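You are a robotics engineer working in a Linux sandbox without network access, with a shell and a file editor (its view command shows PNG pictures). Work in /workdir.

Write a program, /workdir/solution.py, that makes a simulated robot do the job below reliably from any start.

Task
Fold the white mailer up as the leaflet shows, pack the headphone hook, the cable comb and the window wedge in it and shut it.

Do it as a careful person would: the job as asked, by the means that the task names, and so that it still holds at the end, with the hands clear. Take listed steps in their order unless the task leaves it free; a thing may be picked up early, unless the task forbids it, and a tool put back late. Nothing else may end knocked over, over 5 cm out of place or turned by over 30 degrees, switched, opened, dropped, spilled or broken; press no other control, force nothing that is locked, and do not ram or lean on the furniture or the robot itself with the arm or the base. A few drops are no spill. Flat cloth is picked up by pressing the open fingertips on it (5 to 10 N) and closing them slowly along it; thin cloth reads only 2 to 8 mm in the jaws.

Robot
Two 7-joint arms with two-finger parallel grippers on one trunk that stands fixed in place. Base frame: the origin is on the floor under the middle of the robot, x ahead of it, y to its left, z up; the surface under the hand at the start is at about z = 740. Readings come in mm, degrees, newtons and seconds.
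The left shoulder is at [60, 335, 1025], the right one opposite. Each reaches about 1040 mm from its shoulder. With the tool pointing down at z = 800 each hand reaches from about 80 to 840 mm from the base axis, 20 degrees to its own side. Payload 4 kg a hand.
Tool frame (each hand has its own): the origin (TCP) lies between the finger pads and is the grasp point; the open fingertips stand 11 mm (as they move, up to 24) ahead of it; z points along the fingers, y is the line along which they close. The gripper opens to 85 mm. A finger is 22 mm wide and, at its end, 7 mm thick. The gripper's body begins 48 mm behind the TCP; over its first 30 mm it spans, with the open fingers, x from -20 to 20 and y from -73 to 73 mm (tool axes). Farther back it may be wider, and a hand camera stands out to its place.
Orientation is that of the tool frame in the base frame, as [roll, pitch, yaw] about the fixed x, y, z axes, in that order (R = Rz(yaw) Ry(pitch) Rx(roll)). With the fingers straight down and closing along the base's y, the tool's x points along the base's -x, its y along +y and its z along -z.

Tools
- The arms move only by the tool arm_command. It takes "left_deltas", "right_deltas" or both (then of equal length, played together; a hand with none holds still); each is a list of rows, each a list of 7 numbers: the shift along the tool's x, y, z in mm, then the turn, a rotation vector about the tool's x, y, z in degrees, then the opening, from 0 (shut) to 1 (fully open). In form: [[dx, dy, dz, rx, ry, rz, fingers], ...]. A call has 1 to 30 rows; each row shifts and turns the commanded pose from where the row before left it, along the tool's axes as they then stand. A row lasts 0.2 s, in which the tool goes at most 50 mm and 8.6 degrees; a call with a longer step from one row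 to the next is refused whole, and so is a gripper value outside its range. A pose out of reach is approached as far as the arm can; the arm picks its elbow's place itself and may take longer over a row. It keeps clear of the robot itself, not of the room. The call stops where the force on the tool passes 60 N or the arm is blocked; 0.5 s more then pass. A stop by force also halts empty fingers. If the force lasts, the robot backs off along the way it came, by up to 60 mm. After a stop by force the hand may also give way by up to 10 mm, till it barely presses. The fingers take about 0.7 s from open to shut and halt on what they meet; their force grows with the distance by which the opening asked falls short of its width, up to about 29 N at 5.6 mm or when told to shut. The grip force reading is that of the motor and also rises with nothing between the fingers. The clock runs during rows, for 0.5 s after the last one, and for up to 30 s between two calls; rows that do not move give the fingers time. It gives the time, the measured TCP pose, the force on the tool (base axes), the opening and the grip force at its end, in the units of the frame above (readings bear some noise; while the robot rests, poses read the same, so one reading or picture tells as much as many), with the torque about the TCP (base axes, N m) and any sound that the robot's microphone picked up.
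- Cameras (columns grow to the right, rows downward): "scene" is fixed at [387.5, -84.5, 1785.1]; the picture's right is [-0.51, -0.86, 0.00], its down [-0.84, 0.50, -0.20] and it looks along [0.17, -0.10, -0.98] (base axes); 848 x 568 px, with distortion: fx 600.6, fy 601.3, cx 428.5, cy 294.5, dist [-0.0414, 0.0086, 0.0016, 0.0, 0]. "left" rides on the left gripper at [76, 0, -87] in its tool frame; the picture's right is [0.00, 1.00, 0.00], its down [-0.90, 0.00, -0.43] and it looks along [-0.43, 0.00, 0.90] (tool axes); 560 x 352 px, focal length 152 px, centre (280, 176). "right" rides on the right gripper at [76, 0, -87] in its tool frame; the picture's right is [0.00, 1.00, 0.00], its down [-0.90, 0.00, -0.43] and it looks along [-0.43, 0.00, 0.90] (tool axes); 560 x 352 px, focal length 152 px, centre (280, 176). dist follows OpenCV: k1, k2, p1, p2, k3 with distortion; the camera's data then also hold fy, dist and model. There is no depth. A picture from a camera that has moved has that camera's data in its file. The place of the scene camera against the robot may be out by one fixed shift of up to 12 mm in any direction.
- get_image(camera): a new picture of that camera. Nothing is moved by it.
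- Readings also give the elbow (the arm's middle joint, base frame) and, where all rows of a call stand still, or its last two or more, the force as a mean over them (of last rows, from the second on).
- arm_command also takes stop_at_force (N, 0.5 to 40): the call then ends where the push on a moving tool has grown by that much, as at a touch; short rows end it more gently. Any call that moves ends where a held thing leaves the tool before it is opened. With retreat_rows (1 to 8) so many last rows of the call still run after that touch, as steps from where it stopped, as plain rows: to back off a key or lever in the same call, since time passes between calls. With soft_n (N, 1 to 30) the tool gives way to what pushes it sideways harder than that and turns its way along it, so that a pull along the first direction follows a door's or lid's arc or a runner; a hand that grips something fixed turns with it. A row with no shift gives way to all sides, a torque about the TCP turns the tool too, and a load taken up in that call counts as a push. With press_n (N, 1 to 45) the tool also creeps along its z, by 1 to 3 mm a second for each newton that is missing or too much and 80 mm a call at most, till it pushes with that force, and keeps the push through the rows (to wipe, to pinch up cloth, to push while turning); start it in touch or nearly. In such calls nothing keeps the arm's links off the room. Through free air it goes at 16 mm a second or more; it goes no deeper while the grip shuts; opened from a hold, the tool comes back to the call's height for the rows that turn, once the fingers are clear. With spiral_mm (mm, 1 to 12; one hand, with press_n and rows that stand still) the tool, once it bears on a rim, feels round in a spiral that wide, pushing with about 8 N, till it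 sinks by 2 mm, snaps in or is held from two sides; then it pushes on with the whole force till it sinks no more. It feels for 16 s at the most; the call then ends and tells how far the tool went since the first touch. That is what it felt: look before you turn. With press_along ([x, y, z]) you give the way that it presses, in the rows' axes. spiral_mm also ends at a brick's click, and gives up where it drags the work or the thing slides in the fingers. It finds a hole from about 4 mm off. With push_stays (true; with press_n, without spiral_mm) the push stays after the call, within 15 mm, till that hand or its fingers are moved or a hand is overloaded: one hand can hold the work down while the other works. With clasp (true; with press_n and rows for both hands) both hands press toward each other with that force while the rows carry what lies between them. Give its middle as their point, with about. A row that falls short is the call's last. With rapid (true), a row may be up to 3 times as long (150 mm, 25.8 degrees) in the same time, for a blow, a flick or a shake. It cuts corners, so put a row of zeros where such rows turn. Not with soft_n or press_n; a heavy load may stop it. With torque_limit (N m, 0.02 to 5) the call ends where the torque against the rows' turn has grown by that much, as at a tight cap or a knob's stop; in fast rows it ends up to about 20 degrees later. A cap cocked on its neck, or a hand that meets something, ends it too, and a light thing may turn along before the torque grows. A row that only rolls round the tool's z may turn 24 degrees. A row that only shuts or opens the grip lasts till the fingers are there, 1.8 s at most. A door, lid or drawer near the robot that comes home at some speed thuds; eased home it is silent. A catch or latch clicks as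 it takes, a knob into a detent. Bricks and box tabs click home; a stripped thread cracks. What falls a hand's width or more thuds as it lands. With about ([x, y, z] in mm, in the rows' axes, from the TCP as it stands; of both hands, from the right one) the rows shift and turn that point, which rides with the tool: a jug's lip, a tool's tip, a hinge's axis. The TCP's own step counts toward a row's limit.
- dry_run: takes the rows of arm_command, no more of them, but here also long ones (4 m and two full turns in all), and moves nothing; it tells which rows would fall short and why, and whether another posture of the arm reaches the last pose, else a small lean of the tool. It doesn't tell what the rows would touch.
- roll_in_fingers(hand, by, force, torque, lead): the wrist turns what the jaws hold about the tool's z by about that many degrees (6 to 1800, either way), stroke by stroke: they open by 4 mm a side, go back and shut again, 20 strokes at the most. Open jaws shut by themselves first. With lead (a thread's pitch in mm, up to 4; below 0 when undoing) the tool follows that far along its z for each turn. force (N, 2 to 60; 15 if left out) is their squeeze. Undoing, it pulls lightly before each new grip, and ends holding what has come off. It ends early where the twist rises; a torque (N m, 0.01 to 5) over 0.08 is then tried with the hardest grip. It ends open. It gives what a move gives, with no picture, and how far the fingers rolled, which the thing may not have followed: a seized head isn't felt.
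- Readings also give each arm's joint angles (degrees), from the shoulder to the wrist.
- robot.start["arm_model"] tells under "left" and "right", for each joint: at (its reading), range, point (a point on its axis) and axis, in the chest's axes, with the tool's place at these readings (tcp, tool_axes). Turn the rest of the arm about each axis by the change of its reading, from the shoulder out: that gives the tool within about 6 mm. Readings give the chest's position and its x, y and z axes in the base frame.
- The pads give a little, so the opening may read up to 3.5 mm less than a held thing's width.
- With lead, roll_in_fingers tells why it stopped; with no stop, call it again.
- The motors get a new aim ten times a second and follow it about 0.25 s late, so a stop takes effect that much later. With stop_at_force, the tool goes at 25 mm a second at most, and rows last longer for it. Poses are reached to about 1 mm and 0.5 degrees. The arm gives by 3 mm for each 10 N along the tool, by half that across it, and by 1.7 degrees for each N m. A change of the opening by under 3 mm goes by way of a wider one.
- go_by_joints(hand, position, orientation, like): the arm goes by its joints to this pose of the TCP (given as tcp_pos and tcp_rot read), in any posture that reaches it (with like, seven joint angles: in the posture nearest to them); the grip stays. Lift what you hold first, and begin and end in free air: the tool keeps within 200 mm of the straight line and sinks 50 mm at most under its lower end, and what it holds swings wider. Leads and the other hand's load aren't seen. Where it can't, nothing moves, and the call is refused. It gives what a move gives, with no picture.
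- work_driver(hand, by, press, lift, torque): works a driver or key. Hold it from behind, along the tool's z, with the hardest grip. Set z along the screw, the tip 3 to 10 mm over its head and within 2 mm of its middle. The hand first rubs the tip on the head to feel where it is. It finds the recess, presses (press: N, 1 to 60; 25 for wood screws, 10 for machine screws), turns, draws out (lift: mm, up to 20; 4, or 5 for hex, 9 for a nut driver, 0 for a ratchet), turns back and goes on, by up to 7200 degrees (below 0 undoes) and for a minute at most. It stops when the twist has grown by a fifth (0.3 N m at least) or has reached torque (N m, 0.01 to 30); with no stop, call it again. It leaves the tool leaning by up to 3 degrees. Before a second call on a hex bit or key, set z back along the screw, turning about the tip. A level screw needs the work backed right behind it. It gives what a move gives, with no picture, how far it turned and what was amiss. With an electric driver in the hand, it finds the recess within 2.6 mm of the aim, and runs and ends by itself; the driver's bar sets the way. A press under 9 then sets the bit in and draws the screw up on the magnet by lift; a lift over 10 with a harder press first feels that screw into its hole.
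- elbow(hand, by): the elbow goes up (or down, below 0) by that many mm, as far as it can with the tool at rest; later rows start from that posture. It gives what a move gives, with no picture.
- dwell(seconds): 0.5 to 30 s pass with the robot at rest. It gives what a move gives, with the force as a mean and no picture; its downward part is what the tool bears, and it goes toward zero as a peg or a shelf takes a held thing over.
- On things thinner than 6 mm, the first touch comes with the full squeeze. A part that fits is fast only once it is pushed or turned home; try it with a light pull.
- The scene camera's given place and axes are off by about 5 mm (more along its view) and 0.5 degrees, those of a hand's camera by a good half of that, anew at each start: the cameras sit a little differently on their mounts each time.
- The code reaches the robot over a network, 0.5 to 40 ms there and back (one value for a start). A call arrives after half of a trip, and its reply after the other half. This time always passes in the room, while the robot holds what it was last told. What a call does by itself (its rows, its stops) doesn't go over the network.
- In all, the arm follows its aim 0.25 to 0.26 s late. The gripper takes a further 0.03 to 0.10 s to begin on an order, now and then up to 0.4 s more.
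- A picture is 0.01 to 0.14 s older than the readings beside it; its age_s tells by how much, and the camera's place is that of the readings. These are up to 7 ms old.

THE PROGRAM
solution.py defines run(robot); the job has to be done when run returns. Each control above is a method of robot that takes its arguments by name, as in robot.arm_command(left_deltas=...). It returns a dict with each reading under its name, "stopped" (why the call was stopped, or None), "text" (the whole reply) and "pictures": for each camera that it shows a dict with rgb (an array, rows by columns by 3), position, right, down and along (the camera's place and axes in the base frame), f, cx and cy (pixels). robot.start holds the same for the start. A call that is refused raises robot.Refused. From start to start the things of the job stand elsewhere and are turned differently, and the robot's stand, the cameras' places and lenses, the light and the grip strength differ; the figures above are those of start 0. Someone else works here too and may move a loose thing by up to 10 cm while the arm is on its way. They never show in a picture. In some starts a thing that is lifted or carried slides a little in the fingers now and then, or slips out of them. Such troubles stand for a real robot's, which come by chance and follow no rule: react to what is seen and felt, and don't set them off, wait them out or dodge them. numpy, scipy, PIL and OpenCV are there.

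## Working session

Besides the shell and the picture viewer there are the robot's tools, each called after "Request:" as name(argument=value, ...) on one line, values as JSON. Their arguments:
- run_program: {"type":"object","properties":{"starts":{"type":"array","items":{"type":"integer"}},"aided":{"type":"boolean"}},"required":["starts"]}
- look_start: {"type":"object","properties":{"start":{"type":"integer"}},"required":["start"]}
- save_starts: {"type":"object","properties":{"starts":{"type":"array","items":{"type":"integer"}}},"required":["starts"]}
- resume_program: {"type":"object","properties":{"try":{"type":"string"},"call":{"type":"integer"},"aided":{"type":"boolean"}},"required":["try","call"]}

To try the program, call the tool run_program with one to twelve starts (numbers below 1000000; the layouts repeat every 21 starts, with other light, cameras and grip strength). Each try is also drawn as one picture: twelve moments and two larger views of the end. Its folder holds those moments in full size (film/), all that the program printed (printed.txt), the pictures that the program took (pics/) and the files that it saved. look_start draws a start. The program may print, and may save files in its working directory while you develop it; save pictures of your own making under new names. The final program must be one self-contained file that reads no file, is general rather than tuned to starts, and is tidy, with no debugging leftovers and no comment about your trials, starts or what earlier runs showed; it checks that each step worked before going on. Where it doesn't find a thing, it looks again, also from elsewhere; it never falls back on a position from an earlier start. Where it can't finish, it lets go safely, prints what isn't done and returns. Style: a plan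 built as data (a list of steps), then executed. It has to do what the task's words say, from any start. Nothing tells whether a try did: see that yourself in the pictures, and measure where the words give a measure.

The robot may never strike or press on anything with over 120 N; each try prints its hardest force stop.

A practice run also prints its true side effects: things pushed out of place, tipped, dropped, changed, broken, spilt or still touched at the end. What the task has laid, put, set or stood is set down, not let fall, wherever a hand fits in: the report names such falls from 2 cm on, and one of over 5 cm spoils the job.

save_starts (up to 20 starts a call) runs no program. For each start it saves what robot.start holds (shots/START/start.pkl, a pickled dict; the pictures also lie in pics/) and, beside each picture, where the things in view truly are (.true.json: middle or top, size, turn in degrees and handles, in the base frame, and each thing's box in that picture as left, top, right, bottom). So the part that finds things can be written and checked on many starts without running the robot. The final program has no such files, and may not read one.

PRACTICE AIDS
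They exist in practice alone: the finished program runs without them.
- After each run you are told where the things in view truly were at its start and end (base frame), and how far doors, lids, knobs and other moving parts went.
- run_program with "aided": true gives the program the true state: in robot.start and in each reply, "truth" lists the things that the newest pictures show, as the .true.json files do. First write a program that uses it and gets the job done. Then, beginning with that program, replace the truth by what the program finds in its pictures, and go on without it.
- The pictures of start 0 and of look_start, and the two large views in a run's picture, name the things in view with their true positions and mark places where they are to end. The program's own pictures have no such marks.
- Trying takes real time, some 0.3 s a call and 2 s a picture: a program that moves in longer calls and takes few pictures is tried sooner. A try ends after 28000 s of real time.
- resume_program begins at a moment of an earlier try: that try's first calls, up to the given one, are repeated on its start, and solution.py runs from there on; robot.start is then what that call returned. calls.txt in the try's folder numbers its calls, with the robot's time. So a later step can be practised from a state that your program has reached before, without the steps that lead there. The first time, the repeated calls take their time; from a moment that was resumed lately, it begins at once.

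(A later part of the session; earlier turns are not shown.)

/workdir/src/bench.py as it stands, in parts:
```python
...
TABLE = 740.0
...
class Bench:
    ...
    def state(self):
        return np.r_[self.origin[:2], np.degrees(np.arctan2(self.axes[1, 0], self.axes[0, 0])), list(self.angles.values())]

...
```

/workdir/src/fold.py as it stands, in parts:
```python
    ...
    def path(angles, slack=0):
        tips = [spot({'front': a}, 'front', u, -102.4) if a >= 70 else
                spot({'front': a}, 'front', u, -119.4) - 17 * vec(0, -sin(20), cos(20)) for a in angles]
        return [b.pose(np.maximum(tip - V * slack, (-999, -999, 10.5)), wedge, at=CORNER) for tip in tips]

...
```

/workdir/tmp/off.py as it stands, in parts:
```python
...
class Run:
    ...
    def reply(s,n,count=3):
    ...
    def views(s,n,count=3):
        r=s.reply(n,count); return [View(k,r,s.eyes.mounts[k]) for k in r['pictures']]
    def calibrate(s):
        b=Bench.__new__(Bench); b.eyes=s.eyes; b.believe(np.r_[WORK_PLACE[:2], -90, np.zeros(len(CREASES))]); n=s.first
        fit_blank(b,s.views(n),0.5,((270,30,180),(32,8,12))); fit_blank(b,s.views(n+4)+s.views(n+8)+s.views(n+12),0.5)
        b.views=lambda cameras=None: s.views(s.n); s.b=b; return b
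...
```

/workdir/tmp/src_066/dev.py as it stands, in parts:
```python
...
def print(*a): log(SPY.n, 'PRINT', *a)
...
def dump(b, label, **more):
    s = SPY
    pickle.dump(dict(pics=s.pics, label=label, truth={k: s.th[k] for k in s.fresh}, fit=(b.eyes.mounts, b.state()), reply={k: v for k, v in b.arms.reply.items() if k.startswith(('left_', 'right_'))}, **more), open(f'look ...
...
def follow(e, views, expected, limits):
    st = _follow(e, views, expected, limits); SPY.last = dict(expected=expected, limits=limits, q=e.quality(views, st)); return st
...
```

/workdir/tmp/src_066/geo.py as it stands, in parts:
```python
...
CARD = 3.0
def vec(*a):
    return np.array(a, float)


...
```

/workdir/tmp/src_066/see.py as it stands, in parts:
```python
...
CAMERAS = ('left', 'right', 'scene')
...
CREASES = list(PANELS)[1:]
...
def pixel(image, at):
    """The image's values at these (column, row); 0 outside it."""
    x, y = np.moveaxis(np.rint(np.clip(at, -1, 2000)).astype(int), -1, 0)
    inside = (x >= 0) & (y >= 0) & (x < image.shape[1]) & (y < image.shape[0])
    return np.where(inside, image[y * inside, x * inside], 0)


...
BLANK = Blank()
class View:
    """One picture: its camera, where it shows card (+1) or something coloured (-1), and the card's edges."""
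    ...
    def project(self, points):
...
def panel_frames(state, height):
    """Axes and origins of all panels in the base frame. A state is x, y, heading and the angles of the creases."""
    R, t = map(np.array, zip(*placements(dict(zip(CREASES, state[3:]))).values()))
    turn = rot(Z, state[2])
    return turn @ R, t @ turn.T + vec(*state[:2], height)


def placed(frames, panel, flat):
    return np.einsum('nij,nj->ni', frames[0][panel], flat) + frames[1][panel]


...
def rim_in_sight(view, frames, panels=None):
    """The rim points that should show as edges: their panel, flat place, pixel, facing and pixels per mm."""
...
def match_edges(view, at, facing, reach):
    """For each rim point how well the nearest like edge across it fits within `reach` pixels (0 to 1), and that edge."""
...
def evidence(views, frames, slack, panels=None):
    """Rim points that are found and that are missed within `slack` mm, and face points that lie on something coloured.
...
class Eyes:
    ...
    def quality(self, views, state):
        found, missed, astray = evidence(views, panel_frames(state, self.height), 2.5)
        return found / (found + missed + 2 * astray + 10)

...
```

View /workdir/tmp/mont.png

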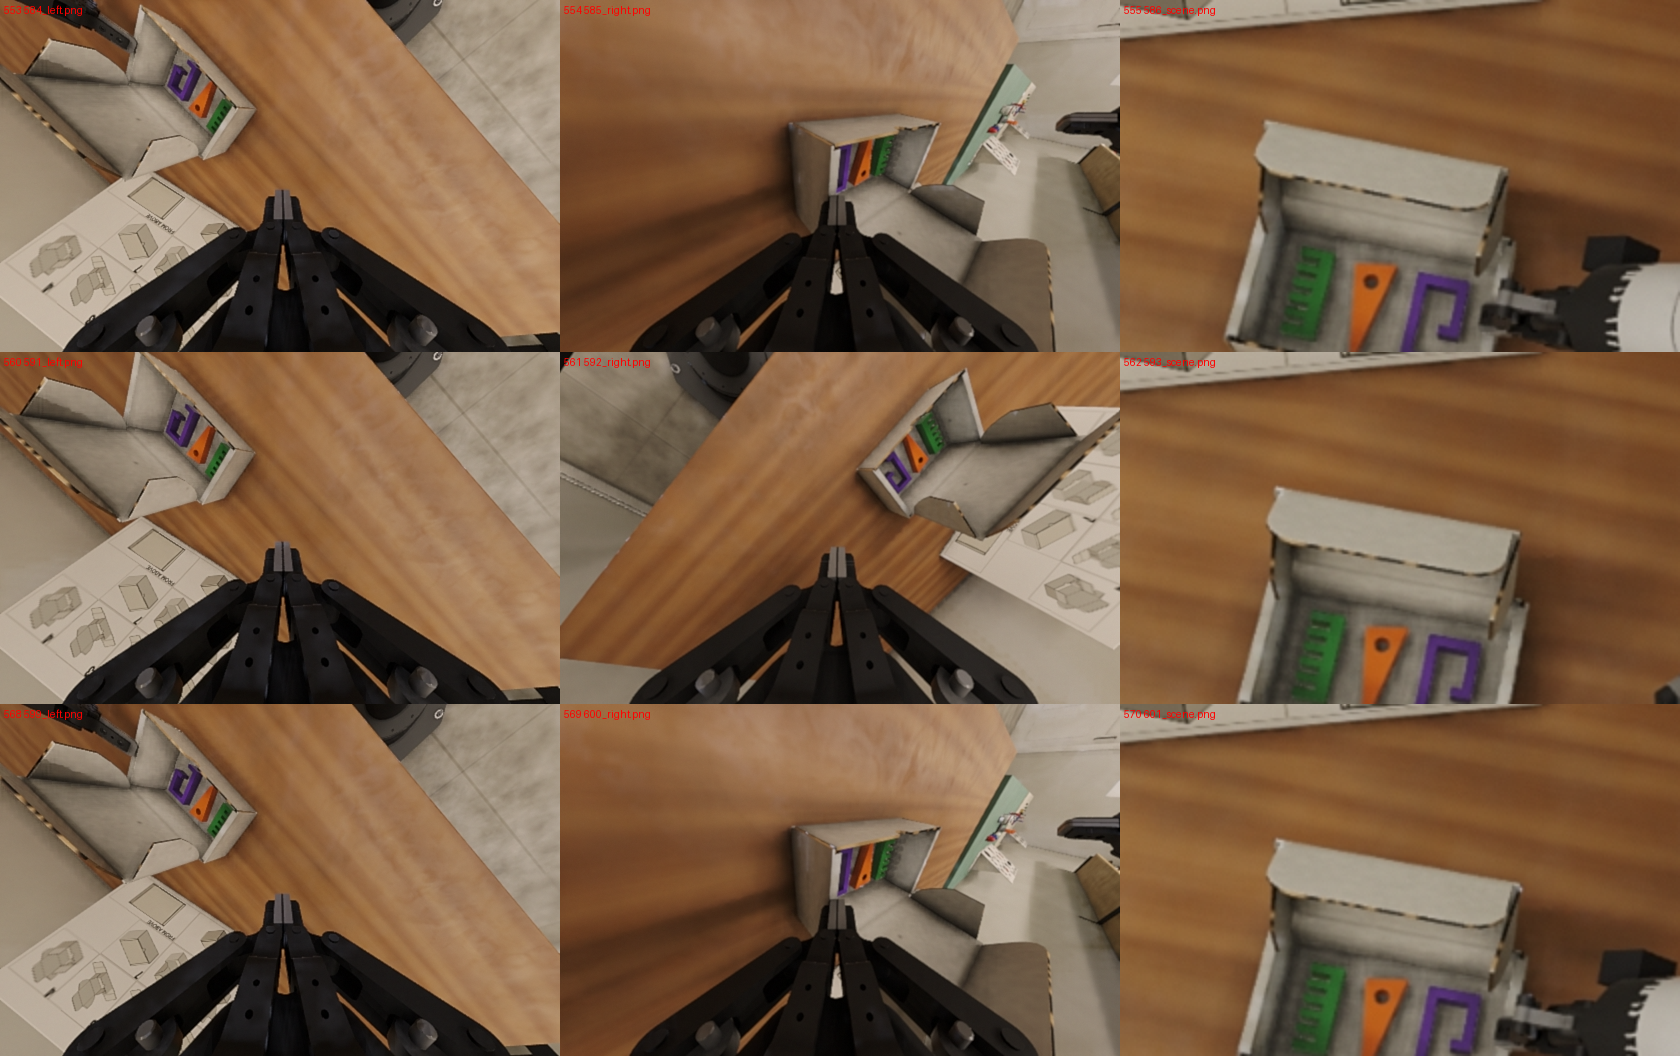

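```bash
cd /workdir && cat > tmp/o638.py <<'E'
exec(open('/workdir/tmp/off.py').read())
r=Run('070_start638'); b=r.calibrate()
print(r.eyes.mounts)
ang={'front':89,'back':88,'lid':0,'tuck':58,'wing R':98,'wing L':98,'outer R':89.6,'outer L':89.6,'top R':92,'top L':92,'inner R':87,'inner L':87,'front ear R':90,'front ear L':90,'back ear R':90,'back ear L':90}
print(CREASES)
for n,a in ((491,{'tuck':0,'wing R':0,'wing L':0}),(499,{'tuck':0,'wing R':0,'wing L':0}),(511,{'wing R':0,'wing L':0}),(519,{'wing R':0,'wing L':0}),(528,{'wing L':0}),(536,{'wing L':0}),(545,{}),(553,{}),(560,{}),(568,{}),(575,{}),(583,{})):
    an={**ang,**a}
    st=np.r_[548,-24,-88,[an[k] for k in CREASES]]
    if n<545: st[:3]=prev[:3] if n>491 else st[:3]
    vs=r.views(n)
    st=r.eyes.follow(vs,st,{'back':(64,96),'lid':(-30,21)}); prev=st
    print(n,st[:3],{k:round(v) for k,v in zip(CREASES,st[3:]) if k in('back','lid','tuck','wing R','wing L')},'q%.2f'%r.eyes.quality(vs,st),*[evidence([v],panel_frames(st,TABLE),2.5) for v in vs])
    if n==553:
        ims=[]
        for v in vs:
            im=v.rgb.copy(); im[v.card<0]=(im[v.card<0]*0.5+np.array([0,0,120])).astype(np.uint8)
            fr=panel_frames(st,TABLE)
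            face = placed(fr, BLANK.face_panel, np.c_[BLANK.face, np.full(len(BLANK.face), CARD / 2)])
            at=v.project(face)
            for p,c in zip(at,pixel(v.card,at)):
                if c<0: cv2.circle(im,tuple(np.rint(p).astype(int)),1,(255,0,0),-1)
            _,_,at,facing,scale=rim_in_sight(v,fr); fit,_=match_edges(v,at,facing,1+2.5*scale)
            for p,f in zip(at,fit): cv2.circle(im,tuple(np.rint(p).astype(int)),1,(0,255,0) if f>.3 else (255,255,0),-1)
            if v.name=='scene': im=cv2.resize(im[170:346+30,260:540+48],(560,352))
            ims.append(im)
        Image.fromarray(np.hstack(ims)).save('/workdir/tmp/o.png')
E
python3 tmp/o638.py
```

```text
{'left': array([-2.7,  0.8,  6.1,  0.1,  0.4,  0. ]), 'right': array([ 1.8, -2.3,  2.1,  0.4, -0. , -0. ]), 'scene': array([-7.1,  4. ,  2.5,  0.2,  0.4, -0. ])}
['front', 'back', 'lid', 'tuck', 'front ear R', 'back ear R', 'outer R', 'top R', 'inner R', 'wing R', 'front ear L', 'back ear L', 'outer L', 'top L', 'inner L', 'wing L']
491 [588.9  12.7 -93.2] {'back': 92, 'lid': -6, 'tuck': 0, 'wing R': 2, 'wing L': 0} q0.31 [ 69.9 154.9  35.7] [ 89.2 124.   64.3] [142.7 110.5  34.5]
499 [589.3  12.8 -93.1] {'back': 92, 'lid': -7, 'tuck': 0, 'wing R': 3, 'wing L': -1} q0.32 [ 62.6 157.2  38.6] [ 93.7 115.6  67. ] [154.3  91.7  33.6]
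511 [585.3  22.3 -92.2] {'back': 89, 'lid': -4, 'tuck': 59, 'wing R': 3, 'wing L': 0} q0.28 [ 57.7 192.2  38.2] [ 70.8 156.6  67.4] [168.4 110.1  38.5]
519 [585.5  22.1 -92.2] {'back': 89, 'lid': -4, 'tuck': 59, 'wing R': 3, 'wing L': -1} q0.28 [ 45.2 188.8  50.6] [ 67.4 156.   57.4] [167.7  99.1  33.5]
528 [583.7  21.  -92.9] {'back': 90, 'lid': -3, 'tuck': 58, 'wing R': 97, 'wing L': 0} q0.23 [ 36.2 205.4  45.9] [ 53.2 187.5  63.5] [155.8 124.4  41.6]
536 [583.8  20.5 -93. ] {'back': 90, 'lid': -4, 'tuck': 58, 'wing R': 98, 'wing L': 0} q0.22 [ 47.6 169.5  37.3] [ 46.4 169.9 101.1] [145.2 130.4  38.9]
545 [575.1  11.7 -91.6] {'back': 89, 'lid': -2, 'tuck': 58, 'wing R': 97, 'wing L': 99} q0.26 [ 68.1 168.6  37.1] [ 60.6 173.8  59.3] [135.1 137.   35.2]
553 [575.   11.7 -91.7] {'back': 90, 'lid': -4, 'tuck': 58, 'wing R': 98, 'wing L': 99} q0.18 [ 55.2 173.   37.4] [ 32.9 182.5 110.7] [112.1 163.3  39.6]
560 [568.4   1.1 -90.7] {'back': 89, 'lid': -2, 'tuck': 58, 'wing R': 98, 'wing L': 99} q0.21 [ 67.8 159.2  37.9] [ 42.1 212.5  82.1] [118.5 162.7  37.6]
568 [567.9   0.8 -90.5] {'back': 89, 'lid': -3, 'tuck': 58, 'wing R': 98, 'wing L': 98} q0.17 [ 55.1 182.8  37.9] [ 28.  185.4 101.9] [108.6 179.5  40.6]
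575 [560.4  -9.  -90. ] {'back': 88, 'lid': -1, 'tuck': 58, 'wing R': 98, 'wing L': 98} q0.20 [ 60.7 183.6  34.3] [ 39.7 217.3  82.2] [122.5 176.6  41.5]
583 [560.6  -9.  -90.1] {'back': 90, 'lid': -3, 'tuck': 58, 'wing R': 98, 'wing L': 98} q0.17 [ 60.2 172.3  38. ] [ 24.5 187.7 114.1] [110.9 184.8  37. ]
```

View /workdir/tmp/o.png

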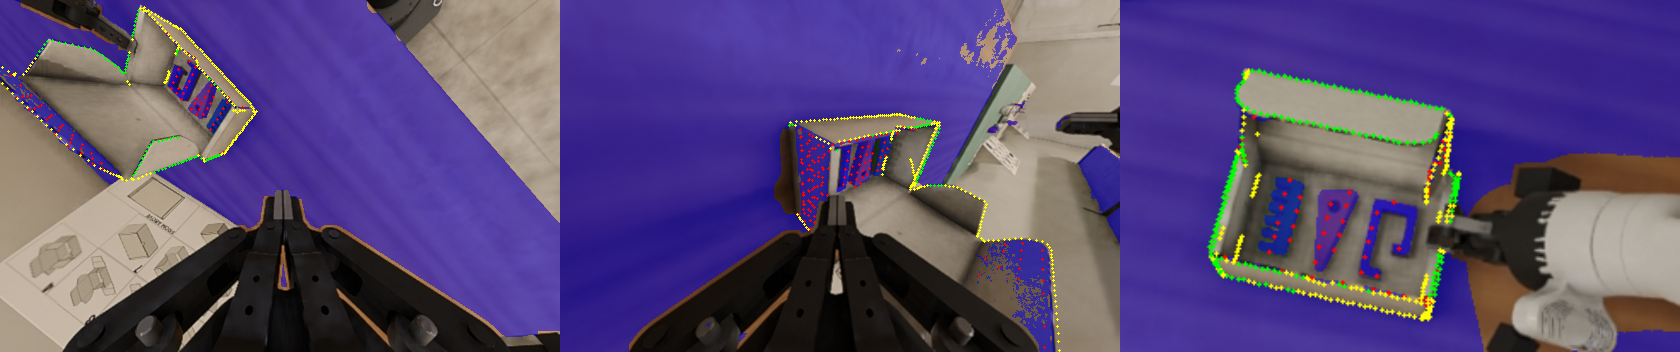

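```bash
cd /workdir && nproc && cat src/things.py && sed -n 1,75p src/fold.py && grep -n "View(" src/*.py && grep -n "quality" src/*.py
```

```text
2


# ---------------------------------------------------------------- seeing the things to pack
THICK = 16.0
# name: its outline round its middle as it lies flat
OUTLINES = {
    'headphone hook': [(-35, 20), (35, 20), (35, -20), (-10, -20), (-10, -4), (-3, -4), (-3, -12), (27, -12),
                       (27, 12), (-27, 12), (-27, 0), (-35, 0)],
    'cable comb': [(34, -13), (-34, -13)] + [(12.2 * tooth - 30.5 + x, y) for tooth in range(6)
                                             for x, y in ((-3.5, -3), (-3.5, 13), (3.5, 13), (3.5, -3))],
    'window wedge': [(-37.3, 15.9), (36.4, 2.2), (37.3, -2.7), (-31.5, -15.5)],
}


def likeness(view, name):
    """For each pixel how far it has the thing's colour, from -1 to 1. Robot and card may hide it and count less."""
    red, green, blue = np.moveaxis(cv2.GaussianBlur(np.float32(view.rgb), (0, 0), 0.6) + 10, -1, 0)
    if 'hook' in name:
        margin = np.minimum(blue / green - 1.2, red / green - 1.05) / 0.15
    elif 'comb' in name:
        margin = np.minimum(green / red - 1.12, green / blue - 1.15) / 0.1
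    else:
        orange = (red - green) / red ** 0.3
        wood = np.median(orange[(view.card < 0) & (green > blue) & (red > green)])
        margin = np.minimum(orange / wood - 1.42, green / blue - 1.2) / 0.15
    return np.float32(np.clip(margin, np.where(view.card > 0, -0.4, -1.0 * view.free), 1))


def blobs(view, colour, height):
    """Size and place on the table of each patch of this colour that could be a thing."""
    _, _, stats, middles = cv2.connectedComponentsWithStats(np.uint8(colour > 0.5))
    for (column, row), area in zip(middles[1:], stats[1:, cv2.CC_STAT_AREA]):
        ray = view.axes @ vec(column - view.picture['cx'], row - view.picture['cy'], view.picture['f'])
        if ray[2] < -0.25 * np.linalg.norm(ray):
            point = view.position + ray * (height + THICK / 2 - view.position[2]) / ray[2]
            if area > 20 and 200 < area / view.scale(point) ** 2 < 6000:
                yield area, point


def corners(name, middle, axes):
    return np.array([[(x, y, z) for x, y in OUTLINES[name]] for z in (-THICK / 2, THICK / 2)]) @ axes.T + middle


def fit_thing(views, colours, name, point):
    """How well the thing's outline can be laid over its colour near this point of the table, its middle and its axes."""
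    height, corner = point[2], point[:2] - 90
    grid = np.dstack([*np.meshgrid(np.arange(180), np.arange(180)), np.zeros((180, 180))]) + vec(*corner, height)
    maps = [(view, cv2.remap(colour, np.float32(view.project(grid)), None, cv2.INTER_LINEAR))
            for view, colour in zip(views, colours) if view.scale(point) < 5]
    maps = [(view, image, image[image > 0].sum()) for view, image in maps if (image > 0).sum() > 300]

    def pose(x, y, heading, roll):
        axes = rot(Z, heading) @ rot(U, roll)
        return vec(x, y, height - corners(name, 0, axes)[..., 2].min()), axes

    def overlap(guess):
        points, total = corners(name, *pose(*guess)), vec(0, 1)
        for view, image, whole in maps:
            eye, shape = view.position, np.zeros(image.shape, np.uint8)
            ends = eye[:2] + (points[..., :2] - eye[:2]) * (eye[2] - height) / (eye[2] - points[..., 2:])
            ends = np.rint((ends - corner) * 8).astype(np.int32)
            for face in [*ends, *np.stack([*ends, *np.roll(ends, 1, 1)[::-1]], 1)]:
                cv2.fillPoly(shape, [face], 1, shift=3)
            total += vec(image[shape > 0].sum(), whole) * view.scale(point) ** 2
        return total[0] / total[1] - 0.05 * abs(sin(guess[3]))

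    def climb(guess, step):
        moves = [(*(sign * step * way * (1, 1, 2.5)), 0) for way in np.eye(3) for sign in (1, -1)]
        for _ in range(6):
            guess, last = max([guess, *(guess + moves)], key=overlap), guess
            if guess is last:
                break
        return guess

    guesses = [vec(*point[:2], heading, roll) for heading in range(0, 360, 20) for roll in (0, 180, 90)]
    for step, kept in ((5, 14), (2.5, 5), (1.2, 2), (0.6, 1)):
        guesses = sorted((climb(guess, step) for guess in guesses), key=overlap)[-kept:]
    return overlap(guesses[0]), *pose(*guesses[0])


def find_thing(views, name, near):
    """The middle and axes of a thing that lies on the table within an arm's sweep of this point, or None."""
    colours, places = [likeness(view, name) for view in views], []
    found = [blob for view, colour in zip(views, colours) for blob in blobs(view, colour, near[2])]
    for _, point in sorted(found, key=lambda blob: -blob[0]):
        if np.linalg.norm(point - near) < 620 and all(np.linalg.norm(point - other) > 45 for other in places):
            places.append(vec(*point[:2], near[2]))
    fit = max((fit_thing(views, colours, name, point) for point in places[:3]), key=lambda fit: fit[0], default=[0])
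    return fit[1:] if fit[0] > 0.5 else None


# ---------------------------------------------------------------- finding and turning the blank
def named(panel, side):
    return f"{panel} {'R' if side > 0 else 'L'}"


def ready(b, side, gap=0.0):
    """A pose beside the mailer from which the hand's camera sees it."""
    return b.pose((side * 215, -75, 170), down(-side * U - V, side * 15, -10), gap)


def upright(b, side, place, heading, gap=WIDEST):
    """The pose with the fingertips at this place in the base frame and the camera turned inward by `heading`."""
    return vec(*place) + Z * tip_ahead(gap), down(vec(-cos(heading), side * sin(heading), 0)), gap


def fit_blank(b, views, least, search=()):
    """Fit the flat blank, and how the cameras sit, to these pictures."""
    state = b.state()
    for reach, step, turn in search:
        state = b.eyes.try_places(views, state, reach, step, turn)
    spread = np.r_[20, 20, 5, np.full(len(CREASES), 0.01)]
    state = b.eyes.refine(views, state, spread, (12, 8, 5, 3, 2, 1.5, 1.5), calibrate=True)
    if b.eyes.quality(views, state) < least:
        b.eyes = Eyes(TABLE)
        raise Trouble('the blank is not seen clearly')
    b.believe(state)


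def find_mailer(b):
    """Find the blank, then look at it from three sides to learn how the cameras sit."""
    for hand in HANDS:
        b.arms.untwist(hand)
    if b.attempt:
        b.travel({s: upright(b, s, (420 + 50 * b.attempt, -s * (560 - 100 * b.attempt), TABLE + 260), 60) for s in b.hands})
    fit_blank(b, b.views(), 0.6, ((270, 30, 180), (32, 8, 12)))
    (x, y, _), views = b.origin + b.axes @ V * 50, []
    for heading in (0, 90, 180):
        b.travel({s: upright(b, s, (min(x + 70 * cos(heading), 620), y - s * (135 + 40 * sin(heading)), TABLE + 110), heading)
                  for s in b.hands})
        views += b.views()
    fit_blank(b, views, 0.72)
    b.look()


def drag(b, middle, pivot):
    """Both hands press lightly on the card and turn it one stroke toward facing the robot, with `pivot` toward `middle`."""
    turn = np.clip((-90 - b.state()[2] + 180) % 360 - 180, -56, 56)
    start, spoke = b.origin + b.axes @ pivot, rot(Z, -turn / 2) @ -V * 95

    def pose(side, share, height):
        R = down(vec(-cos(30), side * sin(30), 0), np.interp(start[0], [610, 710], [0, -20]), -side * 15)
        tip = start + share * (middle - start) + rot(Z, share * turn) @ spoke * side + Z * height
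        return tip - R @ Z * tip_ahead(0), R, 0.0

    b.travel({side: pose(side, 0, 110) for side in b.hands})
    b.move({side: [pose(side, 0, 12)] for side in b.hands}, free=True)
    for side in b.hands:
        b.move({side: [b.shifted(side, -Z * 14)]}, step=3, stop_at_force=3)
    depth = {side: b.tip(side)[2] - 2.5 for side in b.hands}
    b.move({side: [pose(side, share, depth[side]) for share in np.linspace(0, 1, 9)] for side in b.hands}, step=12)
    b.move({side: [pose(side, 1, 25), pose(side, 1, 110)] for side in b.hands}, free=True)
    views = b.views()
    b.believe(b.eyes.try_places(views, b.eyes.try_places(views, b.state() + np.r_[0, 0, turn / 2, np.zeros(len(CREASES))],
                                                         120, 20, 50), 24, 8, 10))
    b.look()


def turn_blank(b):
    """Turn the blank till its lid points away from the robot."""
    pivot = vec(0, 45, 0)
    middle = np.clip(b.origin + b.axes @ pivot - vec(45, 0, 0), (480, -40, TABLE), (560, 40, TABLE))
    if faces_robot(b, 33):
        return
src/bench.py:24:        return [View(name, {**self.arms.reply, 'pictures': self.robot.get_image(camera=name)['pictures']}, self.eyes.mounts[name])
src/ts.py:6:    r=dict(L['reply']); r['pictures']=L['pics']; return [View(c,r,eyes.mounts[c]) for c in L['pics'] if not cams or c in cams]
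src/bench.py:41:        if self.eyes.quality(views, state) < 0.18:
src/dev.py:52:    st = _follow(e, views, expected, limits); SPY.last = dict(expected=expected, limits=limits, q=e.quality(views, st)); return st
src/dev.py:72:    _fit_blank(b, views, least, search); log(SPY.n, 'CAL', b.state()[:3], f'q{b.eyes.quality(views, b.state()):.2f}', true_place(b))
src/fold.py:25:    if b.eyes.quality(views, state) < least:
src/see.py:252:    def quality(self, views, state):
src/see.py:273:            if self.quality(views, state) < 0.5:
src/t3.py:28:    return f[14:-4].replace('/look',':').replace('_start','_'),L['label'],bad,d,e.quality(vs,s)
```

```bash
cd /workdir && cat > tmp/cast.py <<'E'
exec(open('/workdir/tmp/off.py').read())
import pickle,os
from multiprocessing import Pool
def job(run):
    try:
        r=Run(run); b=r.calibrate()
    except Exception as e: return run,None
    fr=panel_frames(b.state(),TABLE); face=placed(fr,BLANK.face_panel,np.c_[BLANK.face,np.full(len(BLANK.face),CARD)])
    out={}
    vs=r.views(r.first)+r.views(r.first+4)+r.views(r.first+8)+r.views(r.first+12)
    for c in CAMERAS:
        px=[]
        for v in vs:
            if v.name==c:
                at=v.project(face); ok=pixel(v.card,at)>0; x,y=np.rint(at[ok]).astype(int).T; px.append(v.rgb[y,x])
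        out[c]=np.median(np.vstack(px),0)
    return run,(out,r.eyes.mounts,b.state())
runs=sorted(os.path.basename(p) for k in ('070','066','063') for p in glob.glob(f'/workdir/runs/{k}_start*'))
with Pool(2) as p: res=dict(p.map(job,runs))
pickle.dump(res,open('/workdir/tmp/cast.pkl','wb'))
for run,x in res.items():
    print(run,*([f"{c[0]} {x[0][c]} {x[0][c][0]/x[0][c][1]:.2f} {x[0][c][2]/x[0][c][1]:.2f} |" for c in CAMERAS] if x else ['fail']))
E
time OMP_NUM_THREADS=1 OPENBLAS_NUM_THREADS=1 python3 tmp/cast.py
```

```text
063_start420 l [206. 189. 174.] 1.09 0.92 | r [174. 172. 164.] 1.01 0.95 | s [160. 162. 154.] 0.99 0.95 |
063_start421 l [186. 180. 169.] 1.03 0.94 | r [200. 193. 182.] 1.04 0.94 | s [180. 183. 177.] 0.98 0.97 |
063_start422 l [201. 195. 184.] 1.03 0.94 | r [167. 164. 154.] 1.02 0.94 | s [200. 196. 183.] 1.02 0.93 |
063_start426 l [167.  177.  176.5] 0.94 1.00 | r [173. 168. 158.] 1.03 0.94 | s [196. 188. 178.] 1.04 0.95 |
063_start427 l [164. 160. 150.] 1.02 0.94 | r [183. 182. 175.] 1.01 0.96 | s [174. 168. 158.] 1.04 0.94 |
063_start428 l [177. 183. 177.] 0.97 0.97 | r [184. 181. 170.] 1.02 0.94 | s [190. 184. 169.] 1.03 0.92 |
063_start431 l [224. 219. 209.] 1.02 0.95 | r [203. 198. 188.] 1.03 0.95 | s [184. 180. 176.] 1.02 0.98 |
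063_start432 l [206. 200. 188.] 1.03 0.94 | r [189. 181. 171.] 1.04 0.94 | s [184. 179. 170.] 1.03 0.95 |
063_start434 l [182. 175. 163.] 1.04 0.93 | r [178. 174. 165.] 1.02 0.95 | s [184. 183. 180.] 1.01 0.98 |
063_start435 l [180. 179. 166.] 1.01 0.93 | r [178. 174. 167.] 1.02 0.96 | s [163. 161. 153.] 1.01 0.95 |
063_start436 l [184. 183. 178.] 1.01 0.97 | r [170. 177. 175.] 0.96 0.99 | s [178. 175. 171.] 1.02 0.98 |
063_start439 l [170. 170. 167.] 1.00 0.98 | r [200. 190. 184.] 1.05 0.97 | s [192. 185. 176.] 1.04 0.95 |
066_start525 l [202. 198. 186.] 1.02 0.94 | r [197. 197. 192.] 1.00 0.97 | s [178. 179. 170.] 0.99 0.95 |
066_start528 l [167. 167. 160.] 1.00 0.96 | r [182. 183. 182.] 0.99 0.99 | s [176. 172. 162.] 1.02 0.94 |
066_start529 l [187. 180. 172.] 1.04 0.96 | r [188. 181. 172.] 1.04 0.95 | s [181. 183. 184.] 0.99 1.01 |
066_start530 l [164. 163. 157.] 1.01 0.96 | r [192. 188. 183.] 1.02 0.97 | s [183. 176. 163.] 1.04 0.93 |
066_start531 l [183. 180. 168.] 1.02 0.93 | r [197. 190. 179.] 1.04 0.94 | s [168. 163. 153.] 1.03 0.94 |
066_start533 l [196. 195. 184.] 1.01 0.94 | r [186. 184. 179.] 1.01 0.97 | s [182. 183. 178.] 0.99 0.97 |
066_start534 l [188. 181. 173.] 1.04 0.96 | r [179. 174. 165.] 1.03 0.95 | s [151. 152. 147.] 0.99 0.97 |
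066_start535 l [176. 178. 170.] 0.99 0.96 | r [196. 190. 183.] 1.03 0.96 | s [175. 172. 163.] 1.02 0.95 |
066_start538 l [182. 181. 174.] 1.01 0.96 | r [176. 172. 165.] 1.02 0.96 | s [192. 184. 173.] 1.04 0.94 |
066_start542 l [178. 183. 178.] 0.97 0.97 | r [175. 176. 171.] 0.99 0.97 | s [185. 181. 171.] 1.02 0.94 |
066_start543 l [175. 169. 160.] 1.04 0.95 | r [183. 176. 168.] 1.04 0.95 | s [174. 174. 169.] 1.00 0.97 |
066_start545 l [185.5 177.  165. ] 1.05 0.93 | r [174. 170. 157.] 1.02 0.92 | s [157. 156. 147.] 1.01 0.94 |
070_start631 l [198. 191. 183.] 1.04 0.96 | r [189. 184. 174.] 1.03 0.95 | s [191. 185. 175.] 1.03 0.95 |
070_start632 l [196. 190. 178.] 1.03 0.94 | r [183.  184.5 176. ] 0.99 0.95 | s [167. 164. 154.] 1.02 0.94 |
070_start633 l [192. 189. 185.] 1.02 0.98 | r [143. 139. 132.] 1.03 0.95 | s [179. 178. 170.] 1.01 0.96 |
070_start636 l [172. 169. 159.] 1.02 0.94 | r [168. 170. 165.] 0.99 0.97 | s [177. 174. 163.] 1.02 0.94 |
070_start637 l [183. 171. 158.] 1.07 0.92 | r [207. 206. 199.] 1.00 0.97 | s [182. 173. 160.] 1.05 0.92 |
070_start638 l [198. 185. 168.] 1.07 0.91 | r [181. 170. 158.] 1.06 0.93 | s [183.  176.  161.5] 1.04 0.92 |
070_start641 l [184. 180. 172.] 1.02 0.96 | r [174. 171. 164.] 1.02 0.96 | s [174. 170. 162.] 1.02 0.95 |
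070_start642 l [184. 179. 169.] 1.03 0.94 | r [188. 186. 174.] 1.01 0.94 | s [179. 176. 171.] 1.02 0.97 |
070_start644 l [171. 176. 172.] 0.97 0.98 | r [184. 182. 171.] 1.01 0.94 | s [170. 172. 168.] 0.99 0.98 |
070_start645 l [177. 171. 163.] 1.04 0.95 | r [181. 179. 173.] 1.01 0.97 | s [189. 186. 178.] 1.02 0.96 |
070_start646 l [163. 162. 156.] 1.01 0.96 | r [156. 152. 145.] 1.03 0.95 | s [183. 177. 168.] 1.03 0.95 |
070_start649 l [171. 173. 167.] 0.99 0.97 | r [219. 225. 223.] 0.97 0.99 | s [214. 211. 204.] 1.01 0.97 |
real	0m31.737s
user	0m55.141s
sys	0m0.743s
```

```bash
cd /workdir && ls runs/070_start637 && cat tmp/ends.py && cat src/t3.py && ls runs | awk -F_ '{print $1}' | uniq | tail -25 | tr '\n' ' '; ls runs/062_start295 2>/dev/null | head -20
```

```text
calls.txt
film
film.png
pics
printed.txt
solution.py
import sys, glob, cv2, numpy as np
rows=[]
for d in sorted(glob.glob(f'runs/{sys.argv[1]}_*')):
    fs=sorted(glob.glob(d+'/film/*.png')); tiles=[]
    last=cv2.imread(fs[-1]); H,W=last.shape[:2]
    for f in (fs[-3],fs[-2],fs[-1]):
        im=cv2.imread(f); c=im[int(H*.33):int(H*.88), int(W*.25):int(W*.68)]
        c=cv2.resize(c,(250,214),interpolation=cv2.INTER_AREA); cv2.putText(c,d.split('start')[1]+' '+f.split('_')[-1][:-4],(3,14),0,.5,(0,255,255),1); tiles.append(c)
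    rows.append(np.hstack(tiles))
if len(rows)%2: rows.append(rows[0]*0)
cv2.imwrite('tmp/ends.png',np.vstack([np.hstack(rows[i:i+2]) for i in range(0,len(rows),2)]))
"""offline re-fit of saved looks. V=variant; S=1 adds false expectations (a step that failed)"""
exec(open('/workdir/src/ts.py').read())
exec(os.environ.get('V',''))
TRUE = {'front wall': 'front', 'back wall': 'back', 'lid': 'lid', 'tuck flap': 'tuck'}
for _s in ('left', 'right'):
    for _a, _b in (('front ear', 'front ear'), ('back ear', 'back ear'), ('outer wall', 'outer'), ('wall top', 'top'), ('inner wall', 'inner'), ('lid wing', 'wing')):
        TRUE[f'{_s} {_a}'] = f'{_b} {_s[0].upper()}'
def one(f):
    L=pickle.load(open(f,'rb'))
    if 'expected' not in L or len(L['pics'])<3: return None
    e=Eyes(740.); e.mounts=L['fit'][0]; ex,lim=L['expected'].copy(),dict(L['limits']); A=dict(zip(CREASES,L['fit'][1][3:]))
    t={v:L['truth']['white mailer '+k]['now'] for k,v in TRUE.items() if 'white mailer '+k in L['truth']}
    if 'S' in os.environ:
        lab=L['label']; ch={}
        if lab=='make_room' and A['front ear R']<30: ch={'front ear R':89,'back ear R':89}
        elif lab=='fold_ears' and A['back ear L']<30: ch={'front ear L':89,'back ear L':89}
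        elif lab=='slide' and A['front ear L']>60 and A['outer L']<10: ch={'outer L':90}
        elif lab=='slide' and A['outer L']>30 and A['outer R']<10: ch={'outer R':90}
        elif lab=='pack' and int(f[-7:-4])%2: ch={'tuck':60}
        elif lab=='fold_tuck': ch={'wing R':99}
        elif lab=='fold_wing' and A['wing L']<30: ch={'wing L':99}
        if not ch: return None
        for n,a in ch.items(): t.setdefault(n,A[n]); lim[n]=(min(A[n],a)-10,a+10); ex[3+CREASES.index(n)]=a
    vs=views_of(L,e); s=e.follow(vs,ex,lim)
    bad=[f'{n}={a:.0f}/{t[n]:.0f}' for n,a in zip(CREASES,s[3:]) if n in t and abs(t[n]-a)>7 and (n in lim)]
    m=L['truth'].get('white mailer'); d=np.zeros(3)
    if m: d=s[:3]-vec(*m['centre'][:2],m['yaw']); d[2]=(d[2]+180)%360-180
    return f[14:-4].replace('/look',':').replace('_start','_'),L['label'],bad,d,e.quality(vs,s)
if __name__=='__main__':
    from multiprocessing import Pool
    fs=sorted(f for p in sys.argv[1:] for f in glob.glob(f'/workdir/runs/{p}*/look*.pkl')); n=k=0; Q=[]
    for r in Pool(2).imap(one,fs,8):
        if r:
            n+=1; Q.append((r[4],r[0],r[1])); k+=len(r[2])
            if r[2] or abs(r[3]).max()>3: print(r[0],r[1],*r[2],r[3] if abs(r[3]).max()>3 else '',f'q{r[4]:.2f}')
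    print(n,'looks',k,'bad; q',np.percentile([q[0] for q in Q],[2,10,50]).round(2)*100,[f'{q:.2f} {a} {b}' for q,a,b in sorted(Q)[:5]])
046 047 048 049 050 051 052 053 054 055 056 057 058 059 060 061 062 063 064 065 066 067 068 069 070 calls.txt
film
film.png
log.txt
look018.pkl
look021.pkl
look024.pkl
look027.pkl
look030.pkl
look035.pkl
look048.pkl
look051.pkl
look056.pkl
look069.pkl
look072.pkl
look077.pkl
look090.pkl
look095.pkl
look108.pkl
look117.pkl
```

```bash
cd /workdir && cat src/dev.py; sed -n 75,400p src/fold.py | grep -n "look(" ; grep -n "look(\|views(" src/pack.py
```

```text
# ---------------------------------------------------------------- development hooks
import time, pickle, json, traceback, sys, builtins
np.set_printoptions(precision=1, suppress=True, linewidth=200)
TRUE = {'front wall': 'front', 'back wall': 'back', 'lid': 'lid', 'tuck flap': 'tuck'}
for _s in ('left', 'right'):
    for _a, _b in (('front ear', 'front ear'), ('back ear', 'back ear'), ('outer wall', 'outer'), ('wall top', 'top'), ('inner wall', 'inner'), ('lid wing', 'wing')):
        TRUE[f'{_s} {_a}'] = f'{_b} {_s[0].upper()}'
def short(n): return ''.join(w[0] for w in n.split()) if ' ' in n else n[0].upper()
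def log(*a): open('log.txt', 'a').write(' '.join(map(str, a)) + '\n')
def print(*a): log(SPY.n, 'PRINT', *a)
def caller(skip):
    f = sys._getframe(2)
    while f.f_code.co_name in skip and f.f_back: f = f.f_back
    return f.f_code.co_name
class Spy:
    def __init__(s, robot):
        s.r = robot; s.start = robot.start; s.n = 0; s.th = {}; s.fresh = set(); s.b = None; s.Refused = robot.Refused; s.t0 = time.time(); s.pics = {}
    def see(s, r):
        t = r.get('truth') or []
        if isinstance(t, dict): t = t.get('things', t)
        for x in t: s.th[x['name']] = x; s.fresh.add(x['name'])
    def __getattr__(s, name):
        def call(**kw):
            s.n += 1; r = getattr(s.r, name)(**kw)
            if name == 'dry_run':
                if 'every row' not in r['text']: log(s.n, 'DRY', r['text'][:120])
            elif name == 'get_image': s.see(r); s.pics.update(r['pictures'])
            else:
                s.fresh = set(); s.pics = {}
                b = s.b; old = b.arms.reply; b.arms.reply = r
                o = f"{s.n} {caller(('call', 'move', 'push', 'travel', '<dictcomp>', 'hold_down', 'touch_down', 'approach'))[:12]} t={r['time_s']:.0f}"
                for side, h in b.hands.items():
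                    if h + '_deltas' in kw or name != 'arm_command':
                        o += f" |{'+' if side > 0 else '-'} {b.tip(side)} e{b.axes.T @ (b.arms.measured(h)[0] - b.arms.aim[h][0])} F{b.force(side)} g{b.arms.gap(h):.0f}"
                b.arms.reply = old
                extra = [l for l in r['text'].split('\n') if not l.startswith(('left_', 'right_', 'time_s', 'chest', 'left joints', 'right joints', 'stops so far'))]
                log(' '.join(o.split()), *[e[:18] if e.startswith('stopped in row') and 'as much' in e else e for e in extra])
            return r
        return call
def dump(b, label, **more):
    s = SPY
    pickle.dump(dict(pics=s.pics, label=label, truth={k: s.th[k] for k in s.fresh}, fit=(b.eyes.mounts, b.state()), reply={k: v for k, v in b.arms.reply.items() if k.startswith(('left_', 'right_'))}, **more), open(f'look{s.n:03d}.pkl', 'wb'))
def true_angles(): return {v: SPY.th['white mailer ' + k]['now'] for k, v in TRUE.items() if 'white mailer ' + k in SPY.fresh}
def true_place(b):
    if 'white mailer' not in SPY.fresh: return ''
    m = SPY.th['white mailer']; d = b.state()[:3] - vec(*m['centre'][:2], m['yaw']); d[2] = (d[2] + 180) % 360 - 180
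    return f"err{d} z{m['centre'][2]:.0f} tilt{m['tilt']}"
_look, _follow, _find, _fit_blank, _carry = Bench.look, Eyes.follow, find, fit_blank, carry_out
def follow(e, views, expected, limits):
    st = _follow(e, views, expected, limits); SPY.last = dict(expected=expected, limits=limits, q=e.quality(views, st)); return st
def look(b, changes=()):
    label = caller(())
    try: return _look(b, changes)
    finally:
        t = true_angles(); items = []
        for n, a in b.angles.items():
            if n in t and abs(t[n] - a) > 4: items.append(f'{short(n)}={a:.0f}/{t[n]:.0f}')
            elif abs(a) > 3 and (n in SPY.last['limits'] or not ('ear' in n or abs(a - 90) < 4)): items.append(f'{short(n)}={a:.0f}' + ('' if n in t or not t else '?'))
        log(SPY.n, 'LOOK', label, *items, '|', b.state()[:3], f"q{SPY.last['q']:.2f}", true_place(b), f'({time.time() - SPY.t0:.0f}s)'); dump(b, label, **SPY.last)
def peek(b, label):
    if not PEEK or 'truth' not in SPY.start: return
    for c in HANDS: SPY.get_image(camera=c)
    log(SPY.n, 'PEEK', label, *[f'{short(n)}={a:.0f}' for n, a in true_angles().items() if abs(a) > 3 and not ('ear' in n and abs(a - 89) < 4)], '|', true_place(b)); dump(b, label)
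def find(b, name, cameras=CAMERAS, **k):
    try: return _find(b, name, cameras, **k)
    finally:
        m, ax = b.things.get(name, (np.zeros(3), np.eye(3))); yaw = np.degrees(np.arctan2(ax[1, 0], ax[0, 0])); t = SPY.th.get(name)
        log(SPY.n, 'FIND', name, m, f'{yaw:.0f} up{ax[2, 2]:.0f}', f"true {t['centre']} {t['yaw']} {t['tilt']}" if name in SPY.fresh else ''); dump(b, 'find ' + name)
def fit_blank(b, views, least, search=()):
    _fit_blank(b, views, least, search); log(SPY.n, 'CAL', b.state()[:3], f'q{b.eyes.quality(views, b.state()):.2f}', true_place(b))
def carry_out(b, title, *a):
    log(SPY.n, 'STEP', title); pickle.dump((b.state(), b.eyes.mounts, b.things), open(f'step{SPY.n:03d}.pkl', 'wb')); return _carry(b, title, *a)
Bench.look, Bench.peek, Eyes.follow, PEEK, RESUME = look, peek, follow, True, None
PLAN = [(t, find if f is _find else f, a, l) for t, f, a, l in PLAN]
def run(robot):
    global SPY
    SPY = Spy(robot); b = SPY.b = Bench(SPY); first = 0
    try:
        if RESUME:
            SPY.n, first, state, mounts, things = RESUME; b.believe(np.array(state)); b.eyes.mounts = {k: np.array(v) for k, v in mounts.items()}
            b.things = {k: tuple(map(np.array, v)) for k, v in things.items()}
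        for step in PLAN[first:]:
            if not carry_out(b, *step): return log(SPY.n, 'FAILED', step[0])
        log(SPY.n, 'DONE')
    except Exception: log(SPY.n, 'Error', traceback.format_exc()[-900:])
24:    if b.look() > 7:
40:    b.look({'front': 20})
66:    b.look({'front': 80})
120:    b.look()
152:    b.look({'front': (54, 84), 'back': (0, 36), 'lid': (-6, 12), 'wing R': (0, 36)})
159:    b.look({'back': 46, 'front': (54, 84), 'wing R': (0, 36)})
189:    b.look({'back': 84, 'front': (54, 84), 'wing R': (-30, 36), 'back ear L': (-36, 24), 'back ear R': (-36, 24)})
203:        b.look()
215:    b.look({'back': 86})
234:    b.look({'back': 66})
261:    b.look({'front': (54, 84), **{named(ear, s): 89 for ear, _ in ears}})
285:    b.look()
21:    found = None if elsewhere else find_thing(b.views(cameras), name, WORK_PLACE)
27:            found = find_thing(b.views(), name, WORK_PLACE)
198:        b.look()
237:        b.look()
```

```bash
cd /workdir && cat > tmp/late.py <<'E'
exec(open('/workdir/tmp/off.py').read())
import pickle,os
from multiprocessing import Pool
cast=pickle.load(open('/workdir/tmp/cast.pkl','rb'))
ang={'front':89,'back':88,'lid':0,'tuck':58,'wing R':98,'wing L':98,'outer R':89.6,'outer L':89.6,'top R':92,'top L':92,'inner R':87,'inner L':87,'front ear R':90,'front ear L':90,'back ear R':90,'back ear L':90}
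def tinted(r,n,gains):
    rep=r.reply(n)
    for c,p in rep['pictures'].items(): p['rgb']=np.uint8(np.clip(p['rgb']*gains[c]+.5,0,255))
    return [View(k,rep,r.eyes.mounts[k]) for k in rep['pictures']]
def job(run):
    if '426' in run or '528' in run: return None
    r=Run(run); card,r.eyes.mounts,_=cast[run]
    n=sorted(r.m)[-6] if '638' not in run else 553
    vs=r.views(n)
    st=np.r_[570,0,-89,[ang[k] for k in CREASES]]
    st=r.eyes.follow(vs,st,{'back':(64,96),'lid':(-30,21),'tuck':(40,80),'wing R':(85,105),'wing L':(85,105)})
    out=[]
    for nom in (None,(1.02,1,.95),(1,1,1),(.97,1,1.03)):
        g={c:np.ones(3) if nom is None else vec(*nom)*card[c][1]/card[c] for c in CAMERAS}
        v=tinted(r,n,g); out.append('%.2f %s'%(r.eyes.quality(v,st),np.rint(evidence(v,panel_frames(st,TABLE),2.5)).astype(int)))
    return run,n,st,out
with Pool(2) as p: res=[x for x in p.map(job,sorted(cast)) if x]
pickle.dump(res,open('/workdir/tmp/late.pkl','wb'))
for run,n,st,out in res: print(run[9:],st[:3],*out,sep=' | ')
E
time OMP_NUM_THREADS=1 OPENBLAS_NUM_THREADS=1 python3 tmp/late.py
```

```text
420 | [571.4  -9.1 -88.4] | 0.29 [280 337 162] | 0.36 [332 273 152] | 0.44 [356 243  99] | 0.47 [365 233  88]
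421 | [574.9  19.5 -88.9] | 0.33 [314 335 151] | 0.32 [308 346 146] | 0.41 [337 304  85] | 0.46 [364 267  76]
422 | [576.7  -2.4 -89.1] | 0.29 [305 417 152] | 0.30 [311 405 147] | 0.38 [344 366  91] | 0.45 [388 300  81]
427 | [566.4   5.2 -87.9] | 0.34 [309 331 136] | 0.33 [311 326 154] | 0.42 [342 298  80] | 0.44 [347 288  75]
428 | [577.   10.3 -89.8] | 0.39 [400 313 148] | 0.39 [390 311 140] | 0.47 [409 286  85] | 0.49 [419 273  79]
431 | [570.9   5.2 -89.3] | 0.40 [346 322  94] | 0.40 [346 319  94] | 0.45 [365 299  72] | 0.45 [368 291  72]
432 | [578.7   0.4 -88.4] | 0.34 [329 340 146] | 0.34 [332 335 145] | 0.43 [368 294  92] | 0.46 [377 280  79]
434 | [562.6  -0.8 -85.6] | 0.37 [362 322 146] | 0.37 [363 325 146] | 0.46 [390 286  79] | 0.48 [395 270  73]
435 | [577.5  -1.6 -88.8] | 0.36 [336 313 139] | 0.36 [343 308 148] | 0.45 [373 263  90] | 0.47 [376 257  82]
436 | [568.6  22.3 -90.3] | 0.40 [354 366  79] | 0.34 [325 406 111] | 0.41 [364 354  76] | 0.43 [376 330  76]
439 | [577.4  11.7 -89.2] | 0.42 [398 269 136] | 0.41 [375 289 120] | 0.50 [416 243  79] | 0.51 [418 235  79]
525 | [577.2  -1.8 -88.3] | 0.36 [317 303 124] | 0.32 [299 328 150] | 0.42 [343 271  92] | 0.46 [361 242  83]
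529 | [569.4  20.9 -88.6] | 0.35 [346 352 140] | 0.33 [325 386 132] | 0.41 [359 338  90] | 0.45 [391 305  79]
530 | [562.8 -12.8 -87.1] | 0.39 [399 321 144] | 0.39 [401 313 154] | 0.47 [419 290  89] | 0.49 [432 274  84]
531 | [570.9  -1.  -86.2] | 0.33 [362 383 166] | 0.35 [376 363 158] | 0.42 [390 335  94] | 0.44 [397 321  88]
533 | [569.    6.6 -90.6] | 0.42 [399 300 126] | 0.39 [394 312 143] | 0.47 [422 279  89] | 0.49 [431 271  86]
534 | [569.3  16.1 -89.9] | 0.38 [375 296 148] | 0.38 [371 300 148] | 0.47 [398 268  81] | 0.49 [405 257  73]
535 | [579.4   1.  -89.6] | 0.39 [351 295 117] | 0.39 [352 293 123] | 0.46 [373 259  88] | 0.50 [402 224  82]
538 | [579.3  21.9 -89.5] | 0.38 [377 304 151] | 0.38 [374 307 151] | 0.47 [394 272  85] | 0.49 [408 256  81]
542 | [572.9  -1.1 -86.3] | 0.44 [382 296  88] | 0.39 [369 311 128] | 0.49 [412 251  86] | 0.50 [415 245  81]
543 | [561.3   9.9 -87.1] | 0.35 [350 334 149] | 0.36 [361 327 146] | 0.44 [387 292  95] | 0.48 [402 267  81]
545 | [561.9  -1.8 -87. ] | 0.31 [307 380 151] | 0.36 [352 325 144] | 0.42 [376 289 107] | 0.47 [394 269  84]
631 | [573.1  16.8 -88.6] | 0.38 [382 351 132] | 0.39 [393 335 129] | 0.42 [402 326 104] | 0.46 [421 304  88]
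632 | [577.   -5.2 -87.7] | 0.43 [388 286 111] | 0.40 [386 287 143] | 0.48 [415 252  90] | 0.49 [419 246  89]
633 | [579.7   6.7 -87. ] | 0.42 [404 280 131] | 0.41 [391 294 130] | 0.49 [415 264  79] | 0.51 [421 259  71]
636 | [566.5   3.3 -86.2] | 0.41 [363 314 100] | 0.37 [360 316 148] | 0.43 [375 298  92] | 0.49 [406 252  81]
637 | [585.7   8.  -89.8] | 0.32 [291 402 105] | 0.36 [338 349 128] | 0.46 [394 283  88] | 0.51 [426 237  81]
638 | [575.2  11.5 -91.5] | 0.19 [205 518 184] | 0.34 [341 353 152] | 0.37 [345 345 112] | 0.41 [359 324  88]
641 | [585.4 -12.4 -89.9] | 0.33 [330 377 148] | 0.32 [328 379 148] | 0.41 [359 342  80] | 0.46 [386 312  68]
642 | [569.3   7.3 -86.6] | 0.36 [364 334 152] | 0.36 [365 332 151] | 0.44 [403 290 103] | 0.47 [407 285  86]
644 | [564.1  -0.3 -87.1] | 0.42 [363 252 119] | 0.39 [336 284 116] | 0.48 [370 249  71] | 0.49 [372 244  67]
645 | [579.5  -7.5 -88.9] | 0.36 [344 347 132] | 0.35 [344 347 139] | 0.42 [361 325  84] | 0.44 [373 312  74]
646 | [569.   10.2 -89.9] | 0.42 [383 268 122] | 0.42 [377 275 122] | 0.50 [404 242  77] | 0.52 [414 221  75]
649 | [578.5  22.1 -89.1] | 0.45 [378 308  73] | 0.41 [358 331  90] | 0.46 [386 303  73] | 0.45 [384 302  75]
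real	0m30.404s
user	0m55.899s
sys	0m0.612s
```

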